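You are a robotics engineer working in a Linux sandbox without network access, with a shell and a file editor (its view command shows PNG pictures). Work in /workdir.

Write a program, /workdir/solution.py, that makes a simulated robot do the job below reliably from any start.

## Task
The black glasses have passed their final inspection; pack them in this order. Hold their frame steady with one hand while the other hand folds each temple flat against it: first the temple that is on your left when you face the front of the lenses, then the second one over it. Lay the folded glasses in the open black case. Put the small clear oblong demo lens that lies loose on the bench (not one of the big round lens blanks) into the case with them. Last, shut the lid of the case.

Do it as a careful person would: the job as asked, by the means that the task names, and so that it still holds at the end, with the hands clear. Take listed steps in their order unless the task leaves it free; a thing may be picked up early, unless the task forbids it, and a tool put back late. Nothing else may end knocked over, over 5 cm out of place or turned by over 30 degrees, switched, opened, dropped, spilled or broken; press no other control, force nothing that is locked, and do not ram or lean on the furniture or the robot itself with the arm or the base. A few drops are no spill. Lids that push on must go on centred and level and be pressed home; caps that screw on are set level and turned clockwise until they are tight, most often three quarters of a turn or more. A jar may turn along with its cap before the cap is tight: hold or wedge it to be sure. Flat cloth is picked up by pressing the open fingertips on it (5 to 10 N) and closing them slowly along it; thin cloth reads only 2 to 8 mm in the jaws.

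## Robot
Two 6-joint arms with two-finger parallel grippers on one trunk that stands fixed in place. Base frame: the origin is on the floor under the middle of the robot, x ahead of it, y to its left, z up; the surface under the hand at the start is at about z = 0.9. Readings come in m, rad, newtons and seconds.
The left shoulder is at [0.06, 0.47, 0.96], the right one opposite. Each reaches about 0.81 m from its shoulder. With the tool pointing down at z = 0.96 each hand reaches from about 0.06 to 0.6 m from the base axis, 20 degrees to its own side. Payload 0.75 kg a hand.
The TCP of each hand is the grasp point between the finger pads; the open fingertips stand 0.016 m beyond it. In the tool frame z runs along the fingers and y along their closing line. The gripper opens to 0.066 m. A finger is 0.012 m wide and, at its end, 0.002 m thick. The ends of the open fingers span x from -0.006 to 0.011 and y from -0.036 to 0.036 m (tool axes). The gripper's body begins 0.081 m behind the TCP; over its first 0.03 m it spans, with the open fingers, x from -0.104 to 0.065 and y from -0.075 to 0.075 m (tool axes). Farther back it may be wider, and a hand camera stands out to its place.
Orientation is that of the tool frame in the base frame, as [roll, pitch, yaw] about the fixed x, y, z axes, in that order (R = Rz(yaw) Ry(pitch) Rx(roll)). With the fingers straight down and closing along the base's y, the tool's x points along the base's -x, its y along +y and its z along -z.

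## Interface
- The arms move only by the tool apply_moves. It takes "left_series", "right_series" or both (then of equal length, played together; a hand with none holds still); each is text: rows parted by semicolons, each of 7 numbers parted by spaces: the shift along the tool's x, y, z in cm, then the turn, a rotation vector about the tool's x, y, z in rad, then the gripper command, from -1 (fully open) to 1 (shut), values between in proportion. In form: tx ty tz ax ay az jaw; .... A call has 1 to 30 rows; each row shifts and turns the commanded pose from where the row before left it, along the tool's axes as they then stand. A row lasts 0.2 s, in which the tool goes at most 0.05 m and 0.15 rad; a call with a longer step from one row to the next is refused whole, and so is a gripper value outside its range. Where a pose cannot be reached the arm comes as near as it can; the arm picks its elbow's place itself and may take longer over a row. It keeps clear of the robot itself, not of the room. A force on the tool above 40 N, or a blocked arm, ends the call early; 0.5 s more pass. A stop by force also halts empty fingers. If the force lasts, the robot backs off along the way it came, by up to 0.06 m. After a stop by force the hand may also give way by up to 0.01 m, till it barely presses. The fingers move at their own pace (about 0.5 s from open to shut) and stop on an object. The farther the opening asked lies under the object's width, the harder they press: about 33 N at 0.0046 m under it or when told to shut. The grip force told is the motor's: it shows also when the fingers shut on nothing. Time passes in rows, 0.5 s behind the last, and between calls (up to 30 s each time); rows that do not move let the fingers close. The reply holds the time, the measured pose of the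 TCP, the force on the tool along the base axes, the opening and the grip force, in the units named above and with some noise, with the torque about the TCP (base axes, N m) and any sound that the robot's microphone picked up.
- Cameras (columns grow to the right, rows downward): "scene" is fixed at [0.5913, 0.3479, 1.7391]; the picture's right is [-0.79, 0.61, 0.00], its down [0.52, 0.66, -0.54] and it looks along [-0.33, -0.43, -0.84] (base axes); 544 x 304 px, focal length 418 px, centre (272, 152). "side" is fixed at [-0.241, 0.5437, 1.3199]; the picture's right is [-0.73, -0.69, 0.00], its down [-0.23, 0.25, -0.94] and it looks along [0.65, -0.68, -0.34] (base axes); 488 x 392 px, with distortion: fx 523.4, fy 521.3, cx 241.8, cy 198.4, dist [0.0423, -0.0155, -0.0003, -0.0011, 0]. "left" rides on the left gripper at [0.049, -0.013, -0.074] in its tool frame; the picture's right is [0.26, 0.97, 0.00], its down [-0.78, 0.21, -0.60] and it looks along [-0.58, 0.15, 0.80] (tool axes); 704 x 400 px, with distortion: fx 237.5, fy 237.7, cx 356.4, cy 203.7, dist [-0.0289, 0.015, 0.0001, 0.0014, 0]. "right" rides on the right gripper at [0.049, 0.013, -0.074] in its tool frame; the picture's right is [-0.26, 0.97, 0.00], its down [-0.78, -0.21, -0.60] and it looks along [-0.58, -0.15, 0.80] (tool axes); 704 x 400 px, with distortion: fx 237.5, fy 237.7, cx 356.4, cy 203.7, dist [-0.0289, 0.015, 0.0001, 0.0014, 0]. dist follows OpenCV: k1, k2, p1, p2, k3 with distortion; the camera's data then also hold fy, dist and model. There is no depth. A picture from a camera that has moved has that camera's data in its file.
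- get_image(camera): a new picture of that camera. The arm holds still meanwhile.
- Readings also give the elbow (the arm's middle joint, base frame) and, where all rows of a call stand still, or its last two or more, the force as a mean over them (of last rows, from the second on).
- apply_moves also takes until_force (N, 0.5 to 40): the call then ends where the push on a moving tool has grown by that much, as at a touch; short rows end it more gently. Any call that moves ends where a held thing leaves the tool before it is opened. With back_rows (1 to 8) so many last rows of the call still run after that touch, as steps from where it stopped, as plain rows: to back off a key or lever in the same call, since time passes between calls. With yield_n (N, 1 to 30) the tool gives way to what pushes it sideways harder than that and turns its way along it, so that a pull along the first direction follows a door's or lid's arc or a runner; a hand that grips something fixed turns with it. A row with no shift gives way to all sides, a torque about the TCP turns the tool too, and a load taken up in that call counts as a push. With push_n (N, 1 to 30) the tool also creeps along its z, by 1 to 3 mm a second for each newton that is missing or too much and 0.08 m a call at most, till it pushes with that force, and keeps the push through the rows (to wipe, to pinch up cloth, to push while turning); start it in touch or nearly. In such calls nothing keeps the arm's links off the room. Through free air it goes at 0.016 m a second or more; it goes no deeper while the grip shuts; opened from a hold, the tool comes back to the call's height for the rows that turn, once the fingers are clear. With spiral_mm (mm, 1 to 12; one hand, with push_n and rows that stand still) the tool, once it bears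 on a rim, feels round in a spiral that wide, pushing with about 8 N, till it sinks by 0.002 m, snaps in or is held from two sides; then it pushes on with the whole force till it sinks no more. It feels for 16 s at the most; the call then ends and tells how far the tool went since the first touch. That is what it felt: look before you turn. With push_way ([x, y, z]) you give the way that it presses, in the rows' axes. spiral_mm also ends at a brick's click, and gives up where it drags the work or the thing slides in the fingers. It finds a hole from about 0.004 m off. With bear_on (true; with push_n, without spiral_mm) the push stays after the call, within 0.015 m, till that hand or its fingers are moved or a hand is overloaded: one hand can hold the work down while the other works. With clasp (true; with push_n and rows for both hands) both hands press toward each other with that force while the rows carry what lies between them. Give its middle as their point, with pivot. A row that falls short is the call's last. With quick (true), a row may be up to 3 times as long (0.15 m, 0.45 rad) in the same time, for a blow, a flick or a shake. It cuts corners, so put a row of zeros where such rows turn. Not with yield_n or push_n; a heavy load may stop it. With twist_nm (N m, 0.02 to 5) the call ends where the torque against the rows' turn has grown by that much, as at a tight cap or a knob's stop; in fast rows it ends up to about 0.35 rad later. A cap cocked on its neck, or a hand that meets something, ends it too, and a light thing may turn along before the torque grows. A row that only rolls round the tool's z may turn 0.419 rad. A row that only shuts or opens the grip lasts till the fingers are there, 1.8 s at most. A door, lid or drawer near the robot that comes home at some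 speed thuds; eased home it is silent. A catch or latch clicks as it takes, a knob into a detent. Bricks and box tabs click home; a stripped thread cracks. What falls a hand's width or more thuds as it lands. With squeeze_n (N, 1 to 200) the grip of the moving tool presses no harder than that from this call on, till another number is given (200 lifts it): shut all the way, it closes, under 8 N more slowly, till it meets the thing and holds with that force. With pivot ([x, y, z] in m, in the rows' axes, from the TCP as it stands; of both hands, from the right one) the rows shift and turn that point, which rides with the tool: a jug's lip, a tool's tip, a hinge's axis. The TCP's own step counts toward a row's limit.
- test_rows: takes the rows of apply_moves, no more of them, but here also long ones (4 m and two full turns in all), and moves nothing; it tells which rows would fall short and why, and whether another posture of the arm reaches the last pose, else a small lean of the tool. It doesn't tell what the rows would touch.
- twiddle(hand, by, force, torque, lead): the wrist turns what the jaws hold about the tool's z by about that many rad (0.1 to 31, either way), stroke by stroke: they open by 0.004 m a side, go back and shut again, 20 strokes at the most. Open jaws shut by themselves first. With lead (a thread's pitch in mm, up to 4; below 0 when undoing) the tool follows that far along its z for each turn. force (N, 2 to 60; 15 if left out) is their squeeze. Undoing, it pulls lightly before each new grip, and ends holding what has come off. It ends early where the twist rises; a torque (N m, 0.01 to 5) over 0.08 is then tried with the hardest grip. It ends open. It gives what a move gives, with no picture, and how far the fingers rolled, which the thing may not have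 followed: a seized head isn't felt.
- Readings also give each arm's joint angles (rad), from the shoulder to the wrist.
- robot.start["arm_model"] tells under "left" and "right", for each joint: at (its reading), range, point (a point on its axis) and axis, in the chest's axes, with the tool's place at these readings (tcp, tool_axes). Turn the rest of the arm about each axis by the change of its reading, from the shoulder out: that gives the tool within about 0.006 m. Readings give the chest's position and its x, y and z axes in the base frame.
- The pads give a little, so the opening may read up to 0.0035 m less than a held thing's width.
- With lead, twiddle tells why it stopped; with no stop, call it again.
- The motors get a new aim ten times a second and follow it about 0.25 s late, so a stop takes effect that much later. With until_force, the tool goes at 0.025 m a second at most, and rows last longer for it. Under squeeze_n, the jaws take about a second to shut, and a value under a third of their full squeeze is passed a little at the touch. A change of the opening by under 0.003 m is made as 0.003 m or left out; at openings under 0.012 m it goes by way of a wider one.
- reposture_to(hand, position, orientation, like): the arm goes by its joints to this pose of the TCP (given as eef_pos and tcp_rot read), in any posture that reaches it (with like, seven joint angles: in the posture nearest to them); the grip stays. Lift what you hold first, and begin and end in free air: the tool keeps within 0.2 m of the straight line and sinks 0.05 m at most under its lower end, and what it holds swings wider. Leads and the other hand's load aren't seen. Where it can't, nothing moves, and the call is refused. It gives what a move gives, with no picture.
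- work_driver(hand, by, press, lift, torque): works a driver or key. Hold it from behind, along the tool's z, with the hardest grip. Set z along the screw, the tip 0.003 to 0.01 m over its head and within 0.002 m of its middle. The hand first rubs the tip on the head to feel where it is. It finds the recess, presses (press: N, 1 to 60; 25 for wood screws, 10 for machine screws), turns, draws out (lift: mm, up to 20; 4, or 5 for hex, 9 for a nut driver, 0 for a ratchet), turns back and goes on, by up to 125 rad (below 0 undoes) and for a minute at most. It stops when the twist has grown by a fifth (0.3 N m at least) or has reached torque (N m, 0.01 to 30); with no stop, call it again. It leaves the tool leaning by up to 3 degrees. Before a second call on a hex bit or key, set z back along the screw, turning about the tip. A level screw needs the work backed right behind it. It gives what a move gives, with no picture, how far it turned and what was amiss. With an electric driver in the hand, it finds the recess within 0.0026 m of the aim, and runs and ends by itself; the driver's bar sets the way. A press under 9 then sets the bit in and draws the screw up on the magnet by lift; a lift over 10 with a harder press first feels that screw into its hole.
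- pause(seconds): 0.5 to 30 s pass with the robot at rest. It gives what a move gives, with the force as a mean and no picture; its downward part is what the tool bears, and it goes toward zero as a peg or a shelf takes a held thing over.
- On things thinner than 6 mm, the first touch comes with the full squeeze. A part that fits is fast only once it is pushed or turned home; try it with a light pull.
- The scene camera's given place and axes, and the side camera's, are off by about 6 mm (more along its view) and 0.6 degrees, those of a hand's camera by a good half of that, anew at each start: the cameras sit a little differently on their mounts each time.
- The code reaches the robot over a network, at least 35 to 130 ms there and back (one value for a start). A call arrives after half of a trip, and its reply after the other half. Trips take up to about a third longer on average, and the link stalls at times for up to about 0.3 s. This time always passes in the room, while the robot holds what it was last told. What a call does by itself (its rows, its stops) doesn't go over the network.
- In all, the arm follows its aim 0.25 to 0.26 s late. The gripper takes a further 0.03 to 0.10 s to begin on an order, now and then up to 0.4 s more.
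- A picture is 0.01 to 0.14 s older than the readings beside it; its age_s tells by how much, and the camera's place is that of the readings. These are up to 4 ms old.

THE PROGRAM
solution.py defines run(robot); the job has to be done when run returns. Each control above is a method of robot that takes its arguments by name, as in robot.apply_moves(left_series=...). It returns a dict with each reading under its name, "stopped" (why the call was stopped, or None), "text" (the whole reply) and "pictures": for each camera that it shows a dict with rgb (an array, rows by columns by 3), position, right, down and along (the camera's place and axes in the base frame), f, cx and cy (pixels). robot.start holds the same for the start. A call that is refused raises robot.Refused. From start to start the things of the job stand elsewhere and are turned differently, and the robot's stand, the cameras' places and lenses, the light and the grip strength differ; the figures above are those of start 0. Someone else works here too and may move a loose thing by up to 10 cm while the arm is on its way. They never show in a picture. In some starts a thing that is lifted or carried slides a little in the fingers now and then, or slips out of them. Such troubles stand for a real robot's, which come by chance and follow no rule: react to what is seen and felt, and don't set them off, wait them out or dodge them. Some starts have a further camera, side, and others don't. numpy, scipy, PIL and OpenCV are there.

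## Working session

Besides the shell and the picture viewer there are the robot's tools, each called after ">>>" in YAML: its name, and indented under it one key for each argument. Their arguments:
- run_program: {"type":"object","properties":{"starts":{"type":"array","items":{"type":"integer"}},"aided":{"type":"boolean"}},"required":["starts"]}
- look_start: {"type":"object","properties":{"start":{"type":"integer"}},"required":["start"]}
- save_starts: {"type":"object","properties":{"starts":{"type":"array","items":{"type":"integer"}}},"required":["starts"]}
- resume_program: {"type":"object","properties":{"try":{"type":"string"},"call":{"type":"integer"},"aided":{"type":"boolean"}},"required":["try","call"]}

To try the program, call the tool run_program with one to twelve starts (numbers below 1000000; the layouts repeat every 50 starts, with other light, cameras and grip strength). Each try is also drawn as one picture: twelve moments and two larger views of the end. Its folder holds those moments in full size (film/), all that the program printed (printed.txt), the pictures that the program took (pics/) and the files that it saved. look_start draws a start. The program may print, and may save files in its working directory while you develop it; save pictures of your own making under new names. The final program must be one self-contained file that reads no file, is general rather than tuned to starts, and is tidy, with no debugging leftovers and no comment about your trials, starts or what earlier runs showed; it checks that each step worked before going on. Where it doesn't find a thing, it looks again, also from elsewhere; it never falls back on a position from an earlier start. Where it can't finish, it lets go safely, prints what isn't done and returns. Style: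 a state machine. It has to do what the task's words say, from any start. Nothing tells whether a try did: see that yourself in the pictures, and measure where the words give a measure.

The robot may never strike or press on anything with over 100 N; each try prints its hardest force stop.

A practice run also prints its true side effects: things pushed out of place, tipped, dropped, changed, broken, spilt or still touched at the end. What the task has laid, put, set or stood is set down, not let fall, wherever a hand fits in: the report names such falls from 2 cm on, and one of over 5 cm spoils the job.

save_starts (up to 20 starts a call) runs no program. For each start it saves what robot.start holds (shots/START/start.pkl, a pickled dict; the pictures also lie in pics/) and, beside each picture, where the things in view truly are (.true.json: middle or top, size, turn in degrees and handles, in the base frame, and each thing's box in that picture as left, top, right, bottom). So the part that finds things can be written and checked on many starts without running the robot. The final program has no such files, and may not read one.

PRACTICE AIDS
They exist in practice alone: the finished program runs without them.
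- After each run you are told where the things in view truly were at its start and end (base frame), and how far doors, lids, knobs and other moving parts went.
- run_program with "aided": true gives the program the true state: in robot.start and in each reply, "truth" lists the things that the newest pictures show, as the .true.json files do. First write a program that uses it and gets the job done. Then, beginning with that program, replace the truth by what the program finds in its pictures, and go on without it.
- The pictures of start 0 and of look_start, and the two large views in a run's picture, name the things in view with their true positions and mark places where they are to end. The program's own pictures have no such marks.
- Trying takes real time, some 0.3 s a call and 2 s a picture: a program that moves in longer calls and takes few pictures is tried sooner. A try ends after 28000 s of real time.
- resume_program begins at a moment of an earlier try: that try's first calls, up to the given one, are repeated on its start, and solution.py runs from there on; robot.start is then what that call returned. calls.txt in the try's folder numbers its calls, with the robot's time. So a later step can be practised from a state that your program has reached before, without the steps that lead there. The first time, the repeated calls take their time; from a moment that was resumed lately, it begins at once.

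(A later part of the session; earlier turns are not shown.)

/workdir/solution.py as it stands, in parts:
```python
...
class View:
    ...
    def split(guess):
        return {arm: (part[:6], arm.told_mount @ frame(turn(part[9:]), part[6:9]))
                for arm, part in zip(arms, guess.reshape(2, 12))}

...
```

>>> run_program:
  starts: [40,41,42,43,44,45,46,47,48,49]
  aided: false

```text
start 40: the program ran to its end; ended at 348 s after 209 calls; force stops 0; side effects: none; picture: runs/044_start40/film.png
truly, at the start (base frame, m): glasses middle [0.447, -0.124, 0.918], turned -89.0 degrees; left temple middle [0.516, -0.053, 0.907], turned to 0.0 degrees (shut 0.0, open 89.0); right temple middle [0.52, -0.192, 0.907], turned to 0.0 degrees (shut 0.0, open 89.0); black glasses case top [0.519, 0.203, 0.903], turned -31.0 degrees; demo lens middle [0.518, -0.29, 0.902], turned 155.0 degrees; glasses case middle [0.52, 0.204, 0.915], turned -31.0 degrees; black case lid middle [0.559, 0.269, 0.946], turned to 138.0 degrees (shut 0.0, open 138.0)
truly, at the end (base frame, m): glasses middle [0.51, 0.19, 0.921], turned -31.0 degrees; left temple middle [0.514, 0.2, 0.91], turned to 89.0 degrees (shut 0.0, open 89.0); right temple middle [0.52, 0.201, 0.91], turned to 85.2 degrees (shut 0.0, open 89.0); black glasses case top [0.517, 0.197, 0.903], turned -32.0 degrees; demo lens middle [0.526, 0.211, 0.911], turned 152.0 degrees; glasses case middle [0.518, 0.198, 0.915], turned -32.0 degrees; black case lid middle [0.518, 0.198, 0.944], turned to 0.2 degrees (shut 0.0, open 138.0); paper towel middle [0.567, 0.54, 0.902], its own corners [[0.483, 0.653, 0.904], [0.474, 0.435, 0.901], [0.651, 0.427, 0.9], [0.66, 0.646, 0.9]],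 100% lying open; lens cloth middle [0.462, -0.675, 0.901], its own corners [[0.45, -0.601, 0.903], [0.398, -0.715, 0.902], [0.473, -0.747, 0.903], [0.522, -0.634, 0.9]], 97% lying open
truly, parts that move: left temple turns from 0 (shut) to 89 (open) degrees: 0 at the start, 0 to 89 on the way, 89 at the end; right temple turns from 0 (shut) to 89 (open) degrees: 0 at the start, 0 to 85.2 on the way, 85.2 at the end; black case lid turns from 0 (shut) to 138 (open) degrees: 138 at the start, 0.2 to 138 on the way, 0.2 at the end; spray button slides from 0 (shut) to 5 (open) mm: -0 at the start, -0 to -0 on the way, -0 at the end; pliers handle turns from 0 (shut) to 30 (open) degrees: 0 at the start, 0 to 0 on the way, 0 at the end; edger window slides from 0 (shut) to 200 (open) mm: -0 at the start, -0 to -0 on the way, -0 at the end
FOLD_SECOND: the temple does not lie flat
The glasses and the lens are packed, and the case is shut.

start 41: the program ran to its end; ended at 436 s after 237 calls; force stops 0; side effects: none; picture: runs/044_start41/film.png
truly, at the start (base frame, m): glasses middle [0.383, -0.04, 0.918], turned -93.0 degrees; left temple middle [0.459, 0.026, 0.907], turned to -0.0 degrees (shut 0.0, open 89.0); right temple middle [0.451, -0.113, 0.907], turned to 0.0 degrees (shut 0.0, open 89.0); black glasses case top [0.414, 0.128, 0.903], turned -156.0 degrees; demo lens middle [0.411, -0.175, 0.902], turned -58.0 degrees; glasses case middle [0.414, 0.127, 0.915], turned -156.0 degrees; black case lid middle [0.446, 0.058, 0.946], turned to 138.0 degrees (shut 0.0, open 138.0); spray button middle [0.57, 0.114, 0.982], slid to -0.0 (shut 0.0, open 0.005); lens spray middle [0.57, 0.114, 0.938], turned -90.0 degrees; lens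 envelope middle [0.547, -0.07, 0.9], turned -91.0 degrees; lens envelope middle [0.548, 0.022, 0.9], turned -92.0 degrees; lid middle [0.656, 0.05, 1.037], turned -82.0 degrees; precision screwdriver middle [0.609, 0.072, 0.904], turned -29.0 degrees; rinse bottle middle [0.656, 0.05, 0.97], turned -82.0 degrees
truly, at the end (base frame, m): glasses middle [0.412, 0.153, 0.921], turned -168.0 degrees; left temple middle [0.417, 0.143, 0.91], turned to 88.9 degrees (shut 0.0, open 89.0); right temple middle [0.413, 0.138, 0.91], turned to 85.0 degrees (shut 0.0, open 89.0); black glasses case top [0.416, 0.145, 0.903], turned -169.0 degrees; demo lens middle [0.418, 0.127, 0.911], turned -165.0 degrees; glasses case middle [0.417, 0.144, 0.915], turned -169.0 degrees; black case lid middle [0.417, 0.144, 0.944], turned to 0.2 degrees (shut 0.0, open 138.0); lens cloth middle [0.362, -0.575, 0.901], its own corners [[0.35, -0.501, 0.903], [0.298, -0.615, 0.902], [0.373, -0.647, 0.903], [0.423, -0.534, 0.9]], 97% lying open; order card middle [0.541, -0.467, 1.148], turned -89.0 degrees; paper towel middle [0.467, 0.641, 0.902], its own corners [[0.383, 0.753, 0.904], [0.374, 0.535, 0.901], [0.55, 0.527, 0.9], [0.56, 0.746, 0.9]], 100% lying open; spray button middle [0.57, 0.114, 0.982], slid to -0.0 (shut 0.0, open 0.005); lens spray middle [0.57, 0.114, 0.938], turned -90.0 degrees
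truly, parts that move: left temple turns from 0 (shut) to 89 (open) degrees: -0 at the start, -0 to 89 on the way, 88.9 at the end; right temple turns from 0 (shut) to 89 (open) degrees: 0 at the start, 0 to 85.2 on the way, 85 at the end; black case lid turns from 0 (shut) to 138 (open) degrees: 138 at the start, 0.2 to 138 on the way, 0.2 at the end; spray button slides from 0 (shut) to 5 (open) mm: -0 at the start, -0 to -0 on the way, -0 at the end; pliers handle turns from 0 (shut) to 30 (open) degrees: 0 at the start, 0 to 0 on the way, 0 at the end
STOW_GLASSES: lost track of the case: seen elsewhere
TAKE_LENS: lost track of the demo lens: seen elsewhere
The glasses and the lens are packed, and the case is shut.

start 42: the program ran to its end; ended at 333 s after 191 calls; force stops 0; side effects: none; picture: runs/044_start42/film.png
truly, at the start (base frame, m): glasses middle [0.287, -0.127, 0.918], turned -84.0 degrees; left temple middle [0.35, -0.05, 0.907], turned to 0.0 degrees (shut 0.0, open 89.0); right temple middle [0.365, -0.189, 0.907], turned to 0.0 degrees (shut 0.0, open 89.0); black glasses case top [0.408, 0.115, 0.903], turned 149.0 degrees; demo lens middle [0.385, -0.25, 0.902], turned -73.0 degrees; glasses case middle [0.407, 0.114, 0.915], turned 149.0 degrees; black case lid middle [0.369, 0.048, 0.946], turned to 138.0 degrees (shut 0.0, open 138.0); paper towel middle [0.467, 0.541, 0.902], its own corners [[0.383, 0.653, 0.904], [0.374, 0.435, 0.901], [0.55, 0.427, 0.9], [0.56, 0.646, 0.9]], 100% lying open; edger window middle [0.621, 0.547, 1.207], slid to -0.0 (shut 0.0, open 0.2); lens envelope middle [0.547, -0.17, 0.9], turned -91.0 degrees; lens envelope middle [0.548, -0.078, 0.9], turned -92.0 degrees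; spray button middle [0.57, 0.014, 0.982], slid to -0.0 (shut 0.0, open 0.005); lid middle [0.656, -0.05, 1.037], turned -82.0 degrees; lens spray middle [0.57, 0.014, 0.938], turned -90.0 degrees; rinse bottle middle [0.656, -0.05, 0.97], turned -82.0 degrees; backing strip middle [0.634, -0.296, 0.9], turned -94.0 degrees
truly, at the end (base frame, m): glasses middle [0.41, 0.112, 0.921], turned -30.0 degrees; left temple middle [0.413, 0.122, 0.91], turned to 89.0 degrees (shut 0.0, open 89.0); right temple middle [0.419, 0.124, 0.91], turned to 85.2 degrees (shut 0.0, open 89.0); black glasses case top [0.413, 0.122, 0.903], turned 150.0 degrees; demo lens middle [0.418, 0.135, 0.912], turned -30.0 degrees; glasses case middle [0.412, 0.121, 0.915], turned 150.0 degrees; black case lid middle [0.412, 0.121, 0.944], turned to 0.2 degrees (shut 0.0, open 138.0); paper towel middle [0.467, 0.541, 0.902], its own corners [[0.383, 0.653, 0.904], [0.374, 0.435, 0.901], [0.55, 0.427, 0.9], [0.56, 0.646, 0.9]], 100% lying open; order card middle [0.541, -0.567, 1.148], turned -89.0 degrees; lens cloth middle [0.362, -0.675, 0.901], its own corners [[0.35, -0.601, 0.903], [0.298, -0.715, 0.902], [0.373, -0.747, 0.903], [0.423, -0.634, 0.9]], 97% lying open; lens envelope middle [0.547, -0.17, 0.9], turned -91.0 degrees; used lens block middle [0.434, -0.705, 0.904], turned -90.0 degrees; backing strip middle [0.634, -0.296, 0.9], turned -94.0 degrees; edger window middle [0.621, 0.547, 1.207], slid to -0.0 (shut 0.0, open 0.2); pliers handle middle [0.639, -0.295, 0.905], turned to 0.0 degrees (shut 0.0, open 30.0)
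truly, parts that move: left temple turns from 0 (shut) to 89 (open) degrees: 0 at the start, 0 to 89 on the way, 89 at the end; right temple turns from 0 (shut) to 89 (open) degrees: 0 at the start, 0 to 85.2 on the way, 85.2 at the end; black case lid turns from 0 (shut) to 138 (open) degrees: 138 at the start, 0.2 to 138 on the way, 0.2 at the end; edger window slides from 0 (shut) to 200 (open) mm: -0 at the start, -0 to -0 on the way, -0 at the end; spray button slides from 0 (shut) to 5 (open) mm: -0 at the start, -0 to -0 on the way, -0 at the end; pliers handle turns from 0 (shut) to 30 (open) degrees: 0 at the start, 0 to 0 on the way, 0 at the end
The glasses and the lens are packed, and the case is shut.

start 43: the program ran to its end; ended at 344 s after 212 calls; force stops 0; side effects: none; picture: runs/044_start43/film.png
truly, at the start (base frame, m): glasses middle [0.385, -0.068, 0.918], turned -91.0 degrees; left temple middle [0.457, 0.001, 0.907], turned to 0.0 degrees (shut 0.0, open 89.0); right temple middle [0.455, -0.139, 0.907], turned to 0.0 degrees (shut 0.0, open 89.0); black glasses case top [0.453, 0.135, 0.903], turned -37.0 degrees; demo lens middle [0.467, -0.226, 0.902], turned 52.0 degrees; glasses case middle [0.454, 0.136, 0.915], turned -37.0 degrees; black case lid middle [0.5, 0.196, 0.946], turned to 138.0 degrees (shut 0.0, open 138.0); spray button middle [0.62, 0.064, 0.982], slid to -0.0 (shut 0.0, open 0.005); lens envelope middle [0.597, -0.12, 0.9], turned -92.0 degrees; lens spray middle [0.62, 0.064, 0.938], turned -90.0 degrees; lens envelope middle [0.598, -0.028, 0.9], turned -92.0 degrees
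truly, at the end (base frame, m): glasses middle [0.463, 0.143, 0.921], turned 143.0 degrees; left temple middle [0.459, 0.133, 0.91], turned to 89.0 degrees (shut 0.0, open 89.0); right temple middle [0.453, 0.133, 0.91], turned to 85.2 degrees (shut 0.0, open 89.0); black glasses case top [0.454, 0.135, 0.903], turned -38.0 degrees; demo lens middle [0.447, 0.124, 0.911], turned -35.0 degrees; glasses case middle [0.455, 0.136, 0.915], turned -38.0 degrees; black case lid middle [0.455, 0.136, 0.944], turned to 0.2 degrees (shut 0.0, open 138.0); lens cloth middle [0.412, -0.625, 0.901], its own corners [[0.4, -0.551, 0.903], [0.348, -0.665, 0.902], [0.423, -0.697, 0.903], [0.472, -0.584, 0.9]], 97% lying open; order card middle [0.591, -0.517, 1.148], turned -89.0 degrees; paper towel middle [0.517, 0.59, 0.902], its own corners [[0.433, 0.703, 0.904], [0.424, 0.485, 0.901], [0.601, 0.477, 0.9], [0.61, 0.696, 0.9]], 100% lying open; used lens block middle [0.484, -0.655, 0.904], turned -90.0 degrees
truly, parts that move: left temple turns from 0 (shut) to 89 (open) degrees: 0 at the start, 0 to 89 on the way, 89 at the end; right temple turns from 0 (shut) to 89 (open) degrees: 0 at the start, 0 to 85.2 on the way, 85.2 at the end; black case lid turns from 0 (shut) to 138 (open) degrees: 138 at the start, 0.2 to 138 on the way, 0.2 at the end; spray button slides from 0 (shut) to 5 (open) mm: -0 at the start, -0 to -0 on the way, -0 at the end; pliers handle turns from 0 (shut) to 30 (open) degrees: 0 at the start, 0 to 0 on the way, 0 at the end; edger window slides from 0 (shut) to 200 (open) mm: -0 at the start, -0 to -0 on the way, -0 at the end
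The glasses and the lens are packed, and the case is shut.

start 44: the program ran to its end; ended at 303 s after 173 calls; force stops 0; side effects: none; picture: runs/044_start44/film.png
truly, at the start (base frame, m): glasses middle [0.34, -0.044, 0.918], turned -104.0 degrees; left temple middle [0.426, 0.007, 0.907], turned to 0.0 degrees (shut 0.0, open 89.0); right temple middle [0.393, -0.129, 0.907], turned to 0.0 degrees (shut 0.0, open 89.0); black glasses case top [0.314, 0.2, 0.903], turned 24.0 degrees; demo lens middle [0.402, -0.175, 0.902], turned -67.0 degrees; glasses case middle [0.313, 0.201, 0.915], turned 24.0 degrees; black case lid middle [0.282, 0.27, 0.946], turned to 138.0 degrees (shut 0.0, open 138.0); spray button middle [0.57, 0.114, 0.982], slid to -0.0 (shut 0.0, open 0.005); lens envelope middle [0.547, -0.07, 0.9], turned -92.0 degrees; lens spray middle [0.57, 0.114, 0.938], turned -90.0 degrees; lens envelope middle [0.548, 0.022, 0.9], turned -92.0 degrees; lid middle [0.656, 0.05, 1.037], turned -82.0 degrees; precision screwdriver middle [0.609, 0.072, 0.904], turned -29.0 degrees
truly, at the end (base frame, m): glasses middle [0.31, 0.187, 0.921], turned 22.0 degrees; left temple middle [0.305, 0.196, 0.91], turned to 88.9 degrees (shut 0.0, open 89.0); right temple middle [0.307, 0.201, 0.91], turned to 85.0 degrees (shut 0.0, open 89.0); black glasses case top [0.312, 0.199, 0.903], turned 24.0 degrees; demo lens middle [0.305, 0.214, 0.911], turned -155.0 degrees; glasses case middle [0.311, 0.2, 0.915], turned 24.0 degrees; black case lid middle [0.311, 0.2, 0.944], turned to 0.2 degrees (shut 0.0, open 138.0); lens cloth middle [0.362, -0.575, 0.901], its own corners [[0.35, -0.501, 0.903], [0.298, -0.615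, 0.902], [0.373, -0.647, 0.903], [0.422, -0.534, 0.9]], 97% lying open; order card middle [0.541, -0.467, 1.148], turned -89.0 degrees; paper towel middle [0.467, 0.64, 0.902], its own corners [[0.383, 0.753, 0.904], [0.374, 0.535, 0.901], [0.551, 0.527, 0.9], [0.56, 0.746, 0.9]], 100% lying open
truly, parts that move: left temple turns from 0 (shut) to 89 (open) degrees: 0 at the start, 0 to 89 on the way, 88.9 at the end; right temple turns from 0 (shut) to 89 (open) degrees: 0 at the start, 0 to 85 on the way, 85 at the end; black case lid turns from 0 (shut) to 138 (open) degrees: 138 at the start, 0.2 to 138 on the way, 0.2 at the end; spray button slides from 0 (shut) to 5 (open) mm: -0 at the start, -0 to -0 on the way, -0 at the end; pliers handle turns from 0 (shut) to 30 (open) degrees: 0 at the start, 0 to 0 on the way, 0 at the end
The glasses and the lens are packed, and the case is shut.

start 45: the program ran to its end; ended at 329 s after 199 calls; force stops 0; side effects: none; picture: runs/044_start45/film.png
truly, at the start (base frame, m): glasses middle [0.287, -0.118, 0.918], turned -118.0 degrees; left temple middle [0.382, -0.089, 0.907], turned to 0.0 degrees (shut 0.0, open 89.0); right temple middle [0.317, -0.213, 0.907], turned to 0.0 degrees (shut 0.0, open 89.0); black glasses case top [0.364, 0.164, 0.903], turned -106.0 degrees; demo lens middle [0.363, -0.252, 0.902], turned 64.0 degrees; glasses case middle [0.366, 0.164, 0.915], turned -106.0 degrees; black case lid middle [0.438, 0.143, 0.946], turned to 138.0 degrees (shut 0.0, open 138.0); spray button middle [0.57, 0.064, 0.982], slid to -0.0 (shut 0.0, open 0.005); lens envelope middle [0.547, -0.12, 0.9], turned -92.0 degrees; lens spray middle [0.57, 0.064, 0.938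], turned -90.0 degrees; lens envelope middle [0.548, -0.028, 0.9], turned -92.0 degrees; order card middle [0.541, -0.517, 1.148], turned -89.0 degrees; lid middle [0.656, 0.0, 1.037], turned -82.0 degrees; backing strip middle [0.634, -0.246, 0.9], turned -94.0 degrees; precision screwdriver middle [0.609, 0.022, 0.904], turned -29.0 degrees; pliers handle middle [0.639, -0.245, 0.905], turned to 0.0 degrees (shut 0.0, open 30.0)
truly, at the end (base frame, m): glasses middle [0.349, 0.164, 0.921], turned -106.0 degrees; left temple middle [0.36, 0.163, 0.91], turned to 89.0 degrees (shut 0.0, open 89.0); right temple middle [0.363, 0.158, 0.91], turned to 85.2 degrees (shut 0.0, open 89.0); black glasses case top [0.357, 0.164, 0.903], turned -106.0 degrees; demo lens middle [0.375, 0.16, 0.911], turned 74.0 degrees; glasses case middle [0.359, 0.164, 0.915], turned -106.0 degrees; black case lid middle [0.358, 0.164, 0.944], turned to 0.2 degrees (shut 0.0, open 138.0); lens cloth middle [0.362, -0.625, 0.901], its own corners [[0.35, -0.551, 0.903], [0.298, -0.665, 0.902], [0.373, -0.697, 0.903], [0.422, -0.584, 0.9]], 97% lying open; order card middle [0.541, -0.517, 1.148], turned -89.0 degrees; paper towel middle [0.467, 0.59, 0.902], its own corners [[0.383, 0.703, 0.904], [0.374, 0.485, 0.901], [0.551, 0.477, 0.9], [0.56, 0.696, 0.9]], 100% lying open; used lens block middle [0.434, -0.655, 0.904], turned -90.0 degrees; lens envelope middle [0.547, -0.12, 0.9], turned -92.0 degrees
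truly, parts that move: left temple turns from 0 (shut) to 89 (open) degrees: 0 at the start, 0 to 89 on the way, 89 at the end; right temple turns from 0 (shut) to 89 (open) degrees: 0 at the start, 0 to 85.2 on the way, 85.2 at the end; black case lid turns from 0 (shut) to 138 (open) degrees: 138 at the start, 0.2 to 138 on the way, 0.2 at the end; spray button slides from 0 (shut) to 5 (open) mm: -0 at the start, -0 to -0 on the way, -0 at the end; pliers handle turns from 0 (shut) to 30 (open) degrees: 0 at the start, 0 to 0 on the way, 0 at the end
TAKE_LENS: a move was cut short: stopped in row 4 (left hand): the held thing left the tool; the commanded pose is now the measured one
RECOVER: lost track of the demo lens: slipped out of the fingers
The glasses and the lens are packed, and the case is shut.

start 46: the program ran to its end; ended at 474 s after 273 calls; force stops 0; side effects: none; picture: runs/044_start46/film.png
truly, at the start (base frame, m): glasses middle [0.426, -0.053, 0.918], turned -81.0 degrees; left temple middle [0.486, 0.027, 0.907], turned to 0.0 degrees (shut 0.0, open 89.0); right temple middle [0.507, -0.112, 0.907], turned to 0.0 degrees (shut 0.0, open 89.0); black glasses case top [0.527, 0.249, 0.903], turned -91.0 degrees; demo lens middle [0.482, -0.206, 0.902], turned 11.0 degrees; glasses case middle [0.529, 0.249, 0.915], turned -91.0 degrees; black case lid middle [0.604, 0.248, 0.946], turned to 138.0 degrees (shut 0.0, open 138.0); spray button middle [0.67, 0.114, 0.982], slid to -0.0 (shut 0.0, open 0.005); lens spray middle [0.67, 0.114, 0.938], turned -90.0 degrees
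truly, at the end (base frame, m): glasses middle [0.526, 0.249, 0.921], turned -93.0 degrees; left temple middle [0.536, 0.251, 0.91], turned to 89.0 degrees (shut 0.0, open 89.0); right temple middle [0.54, 0.246, 0.91], turned to 85.2 degrees (shut 0.0, open 89.0); black glasses case top [0.533, 0.249, 0.903], turned -91.0 degrees; demo lens middle [0.552, 0.249, 0.911], turned 88.0 degrees; glasses case middle [0.535, 0.249, 0.915], turned -91.0 degrees; black case lid middle [0.534, 0.249, 0.944], turned to 0.2 degrees (shut 0.0, open 138.0); lens cloth middle [0.462, -0.575, 0.901], its own corners [[0.45, -0.501, 0.903], [0.398, -0.615, 0.902], [0.473, -0.647, 0.903], [0.522, -0.534, 0.9]], 97% lying open; order card middle [0.641, -0.467, 1.148], turned -89.0 degrees; used lens block middle [0.534, -0.605, 0.904], turned -90.0 degrees
truly, parts that move: left temple turns from 0 (shut) to 89 (open) degrees: 0 at the start, 0 to 89 on the way, 89 at the end; right temple turns from 0 (shut) to 89 (open) degrees: 0 at the start, 0 to 85.2 on the way, 85.2 at the end; black case lid turns from 0 (shut) to 138 (open) degrees: 138 at the start, 0.2 to 138 on the way, 0.2 at the end; spray button slides from 0 (shut) to 5 (open) mm: -0 at the start, -0 to -0 on the way, -0 at the end; pliers handle turns from 0 (shut) to 30 (open) degrees: 0 at the start, 0 to 0 on the way, 0 at the end
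TAKE_LENS: lost track of the demo lens: seen elsewhere
The glasses and the lens are packed, and the case is shut.

start 47: the program ran to its end; ended at 302 s after 173 calls; force stops 0; side effects: none; picture: runs/044_start47/film.png
truly, at the start (base frame, m): glasses middle [0.394, -0.002, 0.918], turned -106.0 degrees; left temple middle [0.482, 0.045, 0.907], turned to 0.0 degrees (shut 0.0, open 89.0); right temple middle [0.442, -0.089, 0.907], turned to 0.0 degrees (shut 0.0, open 89.0); black glasses case top [0.33, 0.129, 0.903], turned -5.0 degrees; demo lens middle [0.443, -0.229, 0.902], turned 137.0 degrees; glasses case middle [0.33, 0.131, 0.915], turned -5.0 degrees; black case lid middle [0.337, 0.206, 0.946], turned to 138.0 degrees (shut 0.0, open 138.0); order card middle [0.541, -0.517, 1.148], turned -89.0 degrees; lens cloth middle [0.362, -0.625, 0.901], its own corners [[0.35, -0.551, 0.903], [0.298, -0.665, 0.902], [0.373, -0.697, 0.903], [0.423, -0.584, 0.9]], 97% lying open; used lens block middle [0.434, -0.655, 0.904], turned -90.0 degrees; spray button middle [0.57, 0.064, 0.982], slid to -0.0 (shut 0.0, open 0.005); lens spray middle [0.57, 0.064, 0.938], turned -90.0 degrees; lens envelope middle [0.548, -0.028, 0.9], turned -92.0 degrees; lid middle [0.656, 0.0, 1.037], turned -82.0 degrees; precision screwdriver middle [0.609, 0.022, 0.904], turned -29.0 degrees
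truly, at the end (base frame, m): glasses middle [0.329, 0.118, 0.921], turned -6.0 degrees; left temple middle [0.328, 0.129, 0.91], turned to 89.0 degrees (shut 0.0, open 89.0); right temple middle [0.333, 0.133, 0.91], turned to 85.2 degrees (shut 0.0, open 89.0); black glasses case top [0.33, 0.125, 0.903], turned -5.0 degrees; demo lens middle [0.33, 0.144, 0.911], turned 176.0 degrees; glasses case middle [0.33, 0.126, 0.915], turned -5.0 degrees; black case lid middle [0.33, 0.126, 0.944], turned to 0.2 degrees (shut 0.0, open 138.0); order card middle [0.541, -0.517, 1.148], turned -89.0 degrees; lens cloth middle [0.362, -0.625, 0.901], its own corners [[0.35, -0.551, 0.903], [0.298, -0.665, 0.902], [0.373, -0.697, 0.903], [0.423, -0.584, 0.9]], 97% lying open; paper towel middle [0.467, 0.591, 0.902], its own corners [[0.383, 0.703, 0.904], [0.374, 0.485, 0.901], [0.55, 0.477, 0.9], [0.56, 0.696, 0.9]], 100% lying open; used lens block middle [0.434, -0.655, 0.904], turned -90.0 degrees; lens envelope middle [0.547, -0.12, 0.9], turned -91.0 degrees
truly, parts that move: left temple turns from 0 (shut) to 89 (open) degrees: 0 at the start, 0 to 89 on the way, 89 at the end; right temple turns from 0 (shut) to 89 (open) degrees: 0 at the start, 0 to 85.2 on the way, 85.2 at the end; black case lid turns from 0 (shut) to 138 (open) degrees: 138 at the start, 0.2 to 138 on the way, 0.2 at the end; spray button slides from 0 (shut) to 5 (open) mm: -0 at the start, -0 to -0 on the way, -0 at the end; pliers handle turns from 0 (shut) to 30 (open) degrees: 0 at the start, 0 to 0 on the way, 0 at the end
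The glasses and the lens are packed, and the case is shut.

start 48: the program ran to its end; ended at 381 s after 219 calls; force stops 0; side effects: none; picture: runs/044_start48/film.png
truly, at the start (base frame, m): glasses middle [0.456, -0.087, 0.918], turned -81.0 degrees; left temple middle [0.516, -0.007, 0.907], turned to 0.0 degrees (shut 0.0, open 89.0); right temple middle [0.537, -0.146, 0.907], turned to 0.0 degrees (shut 0.0, open 89.0); black glasses case top [0.611, 0.233, 0.903], turned 92.0 degrees; demo lens middle [0.501, -0.25, 0.902], turned -40.0 degrees; glasses case middle [0.609, 0.233, 0.915], turned 92.0 degrees; black case lid middle [0.534, 0.23, 0.946], turned to 138.0 degrees (shut 0.0, open 138.0); lens cloth middle [0.512, -0.625, 0.901], its own corners [[0.5, -0.551, 0.903], [0.448, -0.665, 0.902], [0.523, -0.697, 0.903], [0.573, -0.584, 0.9]], 97% lying open; order card middle [0.691, -0.517, 1.148], turned -89.0 degrees; used lens block middle [0.584, -0.655, 0.904], turned -90.0 degrees
truly, at the end (base frame, m): glasses middle [0.621, 0.232, 0.921], turned 90.0 degrees; left temple middle [0.611, 0.23, 0.91], turned to 89.0 degrees (shut 0.0, open 89.0); right temple middle [0.606, 0.234, 0.91], turned to 85.2 degrees (shut 0.0, open 89.0); black glasses case top [0.612, 0.234, 0.903], turned 92.0 degrees; demo lens middle [0.593, 0.233, 0.91], turned -87.0 degrees; glasses case middle [0.61, 0.233, 0.915], turned 92.0 degrees; black case lid middle [0.611, 0.233, 0.944], turned to -0.0 degrees (shut 0.0, open 138.0); lens cloth middle [0.512, -0.625, 0.901], its own corners [[0.5, -0.551, 0.903], [0.448, -0.665, 0.902], [0.523, -0.697, 0.903], [0.573, -0.584, 0.9]], 97% lying open
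truly, parts that move: left temple turns from 0 (shut) to 89 (open) degrees: 0 at the start, 0 to 89 on the way, 89 at the end; right temple turns from 0 (shut) to 89 (open) degrees: 0 at the start, 0 to 85.2 on the way, 85.2 at the end; black case lid turns from 0 (shut) to 138 (open) degrees: 138 at the start, -0 to 138 on the way, -0 at the end; spray button slides from 0 (shut) to 5 (open) mm: -0 at the start, -0 to -0 on the way, -0 at the end; pliers handle turns from 0 (shut) to 30 (open) degrees: 0 at the start, 0 to 0 on the way, 0 at the end; edger window slides from 0 (shut) to 200 (open) mm: -0 at the start, -0 to -0 on the way, -0 at the end
SET_DOWN: a move was cut short: stopped in row 5 (right hand): the held thing left the tool; the commanded pose is now the measured one
RECOVER: lost track of the glasses: slipped out of the fingers
The glasses and the lens are packed, and the case is shut.

start 49: the program ran to its end; ended at 312 s after 174 calls; force stops 0; side effects: none; picture: runs/044_start49/film.png
truly, at the start (base frame, m): glasses middle [0.369, 0.016, 0.918], turned -94.0 degrees; left temple middle [0.444, 0.081, 0.907], turned to 0.0 degrees (shut 0.0, open 89.0); right temple middle [0.435, -0.058, 0.907], turned to 0.0 degrees (shut 0.0, open 89.0); black glasses case top [0.397, 0.199, 0.903], turned 15.0 degrees; demo lens middle [0.427, -0.142, 0.902], turned 177.0 degrees; glasses case middle [0.397, 0.201, 0.915], turned 15.0 degrees; black case lid middle [0.376, 0.274, 0.946], turned to 138.0 degrees (shut 0.0, open 138.0); order card middle [0.591, -0.467, 1.148], turned -89.0 degrees; lens cloth middle [0.412, -0.575, 0.901], its own corners [[0.4, -0.501, 0.903], [0.348, -0.615, 0.902], [0.423, -0.647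, 0.903], [0.473, -0.534, 0.9]], 97% lying open; used lens block middle [0.484, -0.605, 0.904], turned -90.0 degrees; spray button middle [0.62, 0.114, 0.982], slid to -0.0 (shut 0.0, open 0.005); lens spray middle [0.62, 0.114, 0.938], turned -90.0 degrees; lens envelope middle [0.598, 0.022, 0.9], turned -92.0 degrees; lid middle [0.706, 0.05, 1.037], turned -82.0 degrees
truly, at the end (base frame, m): glasses middle [0.399, 0.18, 0.921], turned 14.0 degrees; left temple middle [0.395, 0.19, 0.91], turned to 89.0 degrees (shut 0.0, open 89.0); right temple middle [0.398, 0.195, 0.91], turned to 85.1 degrees (shut 0.0, open 89.0); black glasses case top [0.397, 0.19, 0.903], turned 15.0 degrees; demo lens middle [0.394, 0.207, 0.91], turned -163.0 degrees; glasses case middle [0.397, 0.191, 0.915], turned 15.0 degrees; black case lid middle [0.397, 0.191, 0.944], turned to 0.2 degrees (shut 0.0, open 138.0); lens cloth middle [0.412, -0.575, 0.901], its own corners [[0.4, -0.501, 0.903], [0.348, -0.615, 0.902], [0.423, -0.647, 0.903], [0.473, -0.534, 0.9]], 97% lying open; order card middle [0.591, -0.467, 1.148], turned -89.0 degrees; used lens block middle [0.484, -0.605, 0.904], turned -90.0 degrees; paper towel middle [0.517, 0.641, 0.902], its own corners [[0.433, 0.753, 0.904], [0.424, 0.535, 0.901], [0.6, 0.527, 0.9], [0.61, 0.746, 0.9]], 100% lying open
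truly, parts that move: left temple turns from 0 (shut) to 89 (open) degrees: 0 at the start, 0 to 89 on the way, 89 at the end; right temple turns from 0 (shut) to 89 (open) degrees: 0 at the start, 0 to 85.2 on the way, 85.1 at the end; black case lid turns from 0 (shut) to 138 (open) degrees: 138 at the start, 0.2 to 138 on the way, 0.2 at the end; spray button slides from 0 (shut) to 5 (open) mm: -0 at the start, -0 to -0 on the way, -0 at the end; pliers handle turns from 0 (shut) to 30 (open) degrees: 0 at the start, 0 to 0 on the way, 0 at the end
The glasses and the lens are packed, and the case is shut.
```

View /workdir/runs/044_start48/film.png

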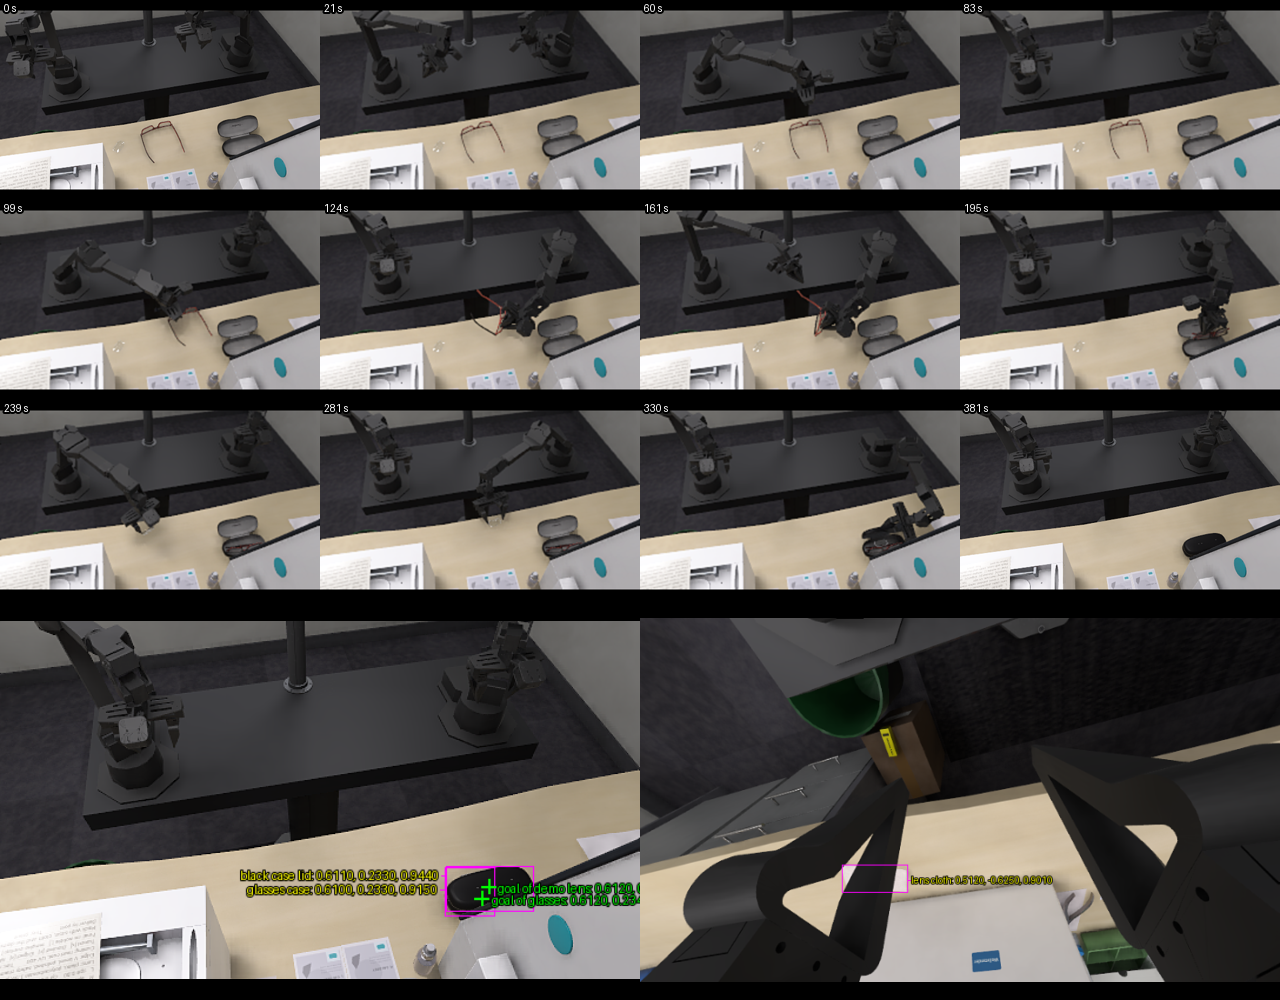

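View /workdir/runs/044_start40/film.png

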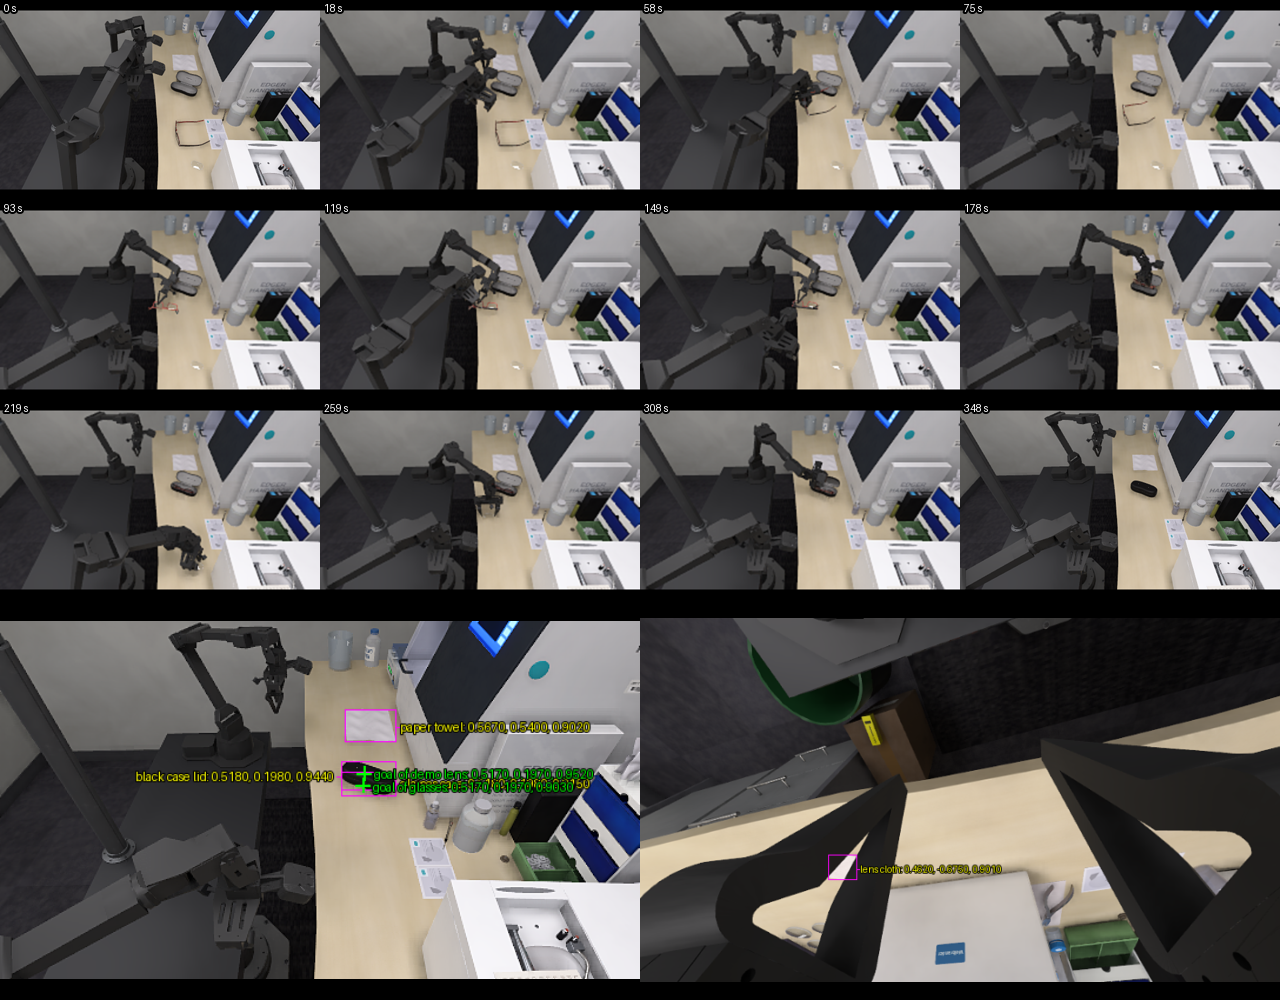

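```bash
cd /workdir/runs; for s in 40 41 42 43 44 45 46 47 48 49; do echo "== $s"; cat 044_start$s/printed.txt; done; ls 044_start48 044_start48/film; grep -n -i "stopped\|thud\|heard" 044_start48/calls.txt | head -20
```

```text
== 40
FOLD_SECOND: the temple does not lie flat
The glasses and the lens are packed, and the case is shut.
== 41
STOW_GLASSES: lost track of the case: seen elsewhere
TAKE_LENS: lost track of the demo lens: seen elsewhere
The glasses and the lens are packed, and the case is shut.
== 42
The glasses and the lens are packed, and the case is shut.
== 43
The glasses and the lens are packed, and the case is shut.
== 44
The glasses and the lens are packed, and the case is shut.
== 45
TAKE_LENS: a move was cut short: stopped in row 4 (left hand): the held thing left the tool; the commanded pose is now the measured one
RECOVER: lost track of the demo lens: slipped out of the fingers
The glasses and the lens are packed, and the case is shut.
== 46
TAKE_LENS: lost track of the demo lens: seen elsewhere
The glasses and the lens are packed, and the case is shut.
== 47
The glasses and the lens are packed, and the case is shut.
== 48
SET_DOWN: a move was cut short: stopped in row 5 (right hand): the held thing left the tool; the commanded pose is now the measured one
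RECOVER: lost track of the glasses: slipped out of the fingers
The glasses and the lens are packed, and the case is shut.
== 49
The glasses and the lens are packed, and the case is shut.
044_start48:
calls.txt
film
film.png
pics
printed.txt
solution.py

044_start48/film:
00_0s.png
01_21s.png
02_60s.png
03_83s.png
04_99s.png
05_124s.png
06_161s.png
07_195s.png
08_239s.png
09_281s.png
10_330s.png
11_381s.png
```

```bash
cd /workdir/runs; cat > /workdir/dev/ends.py <<'E'
import sys,glob
from PIL import Image, ImageDraw
run=sys.argv[1]; ds=sorted(glob.glob(f'/workdir/runs/{run}_start*'))
W,H=400,240
im=Image.new('RGB',(W*4,H*((len(ds)+3)//4)))
for i,d in enumerate(ds):
    f=sorted(glob.glob(d+'/film/*.png'))[-1]
    t=Image.open(f).convert('RGB').resize((W,H)); ImageDraw.Draw(t).text((4,4),d.split('_')[-1],fill=(255,255,0))
    im.paste(t,(W*(i%4),H*(i//4)))
im.save(f'/workdir/dev/ends_{run}.png')
E
python3 /workdir/dev/ends.py 044; cp /workdir/solution.py /workdir/dev/solution_validated_044.py
```

```text
(no output)
```

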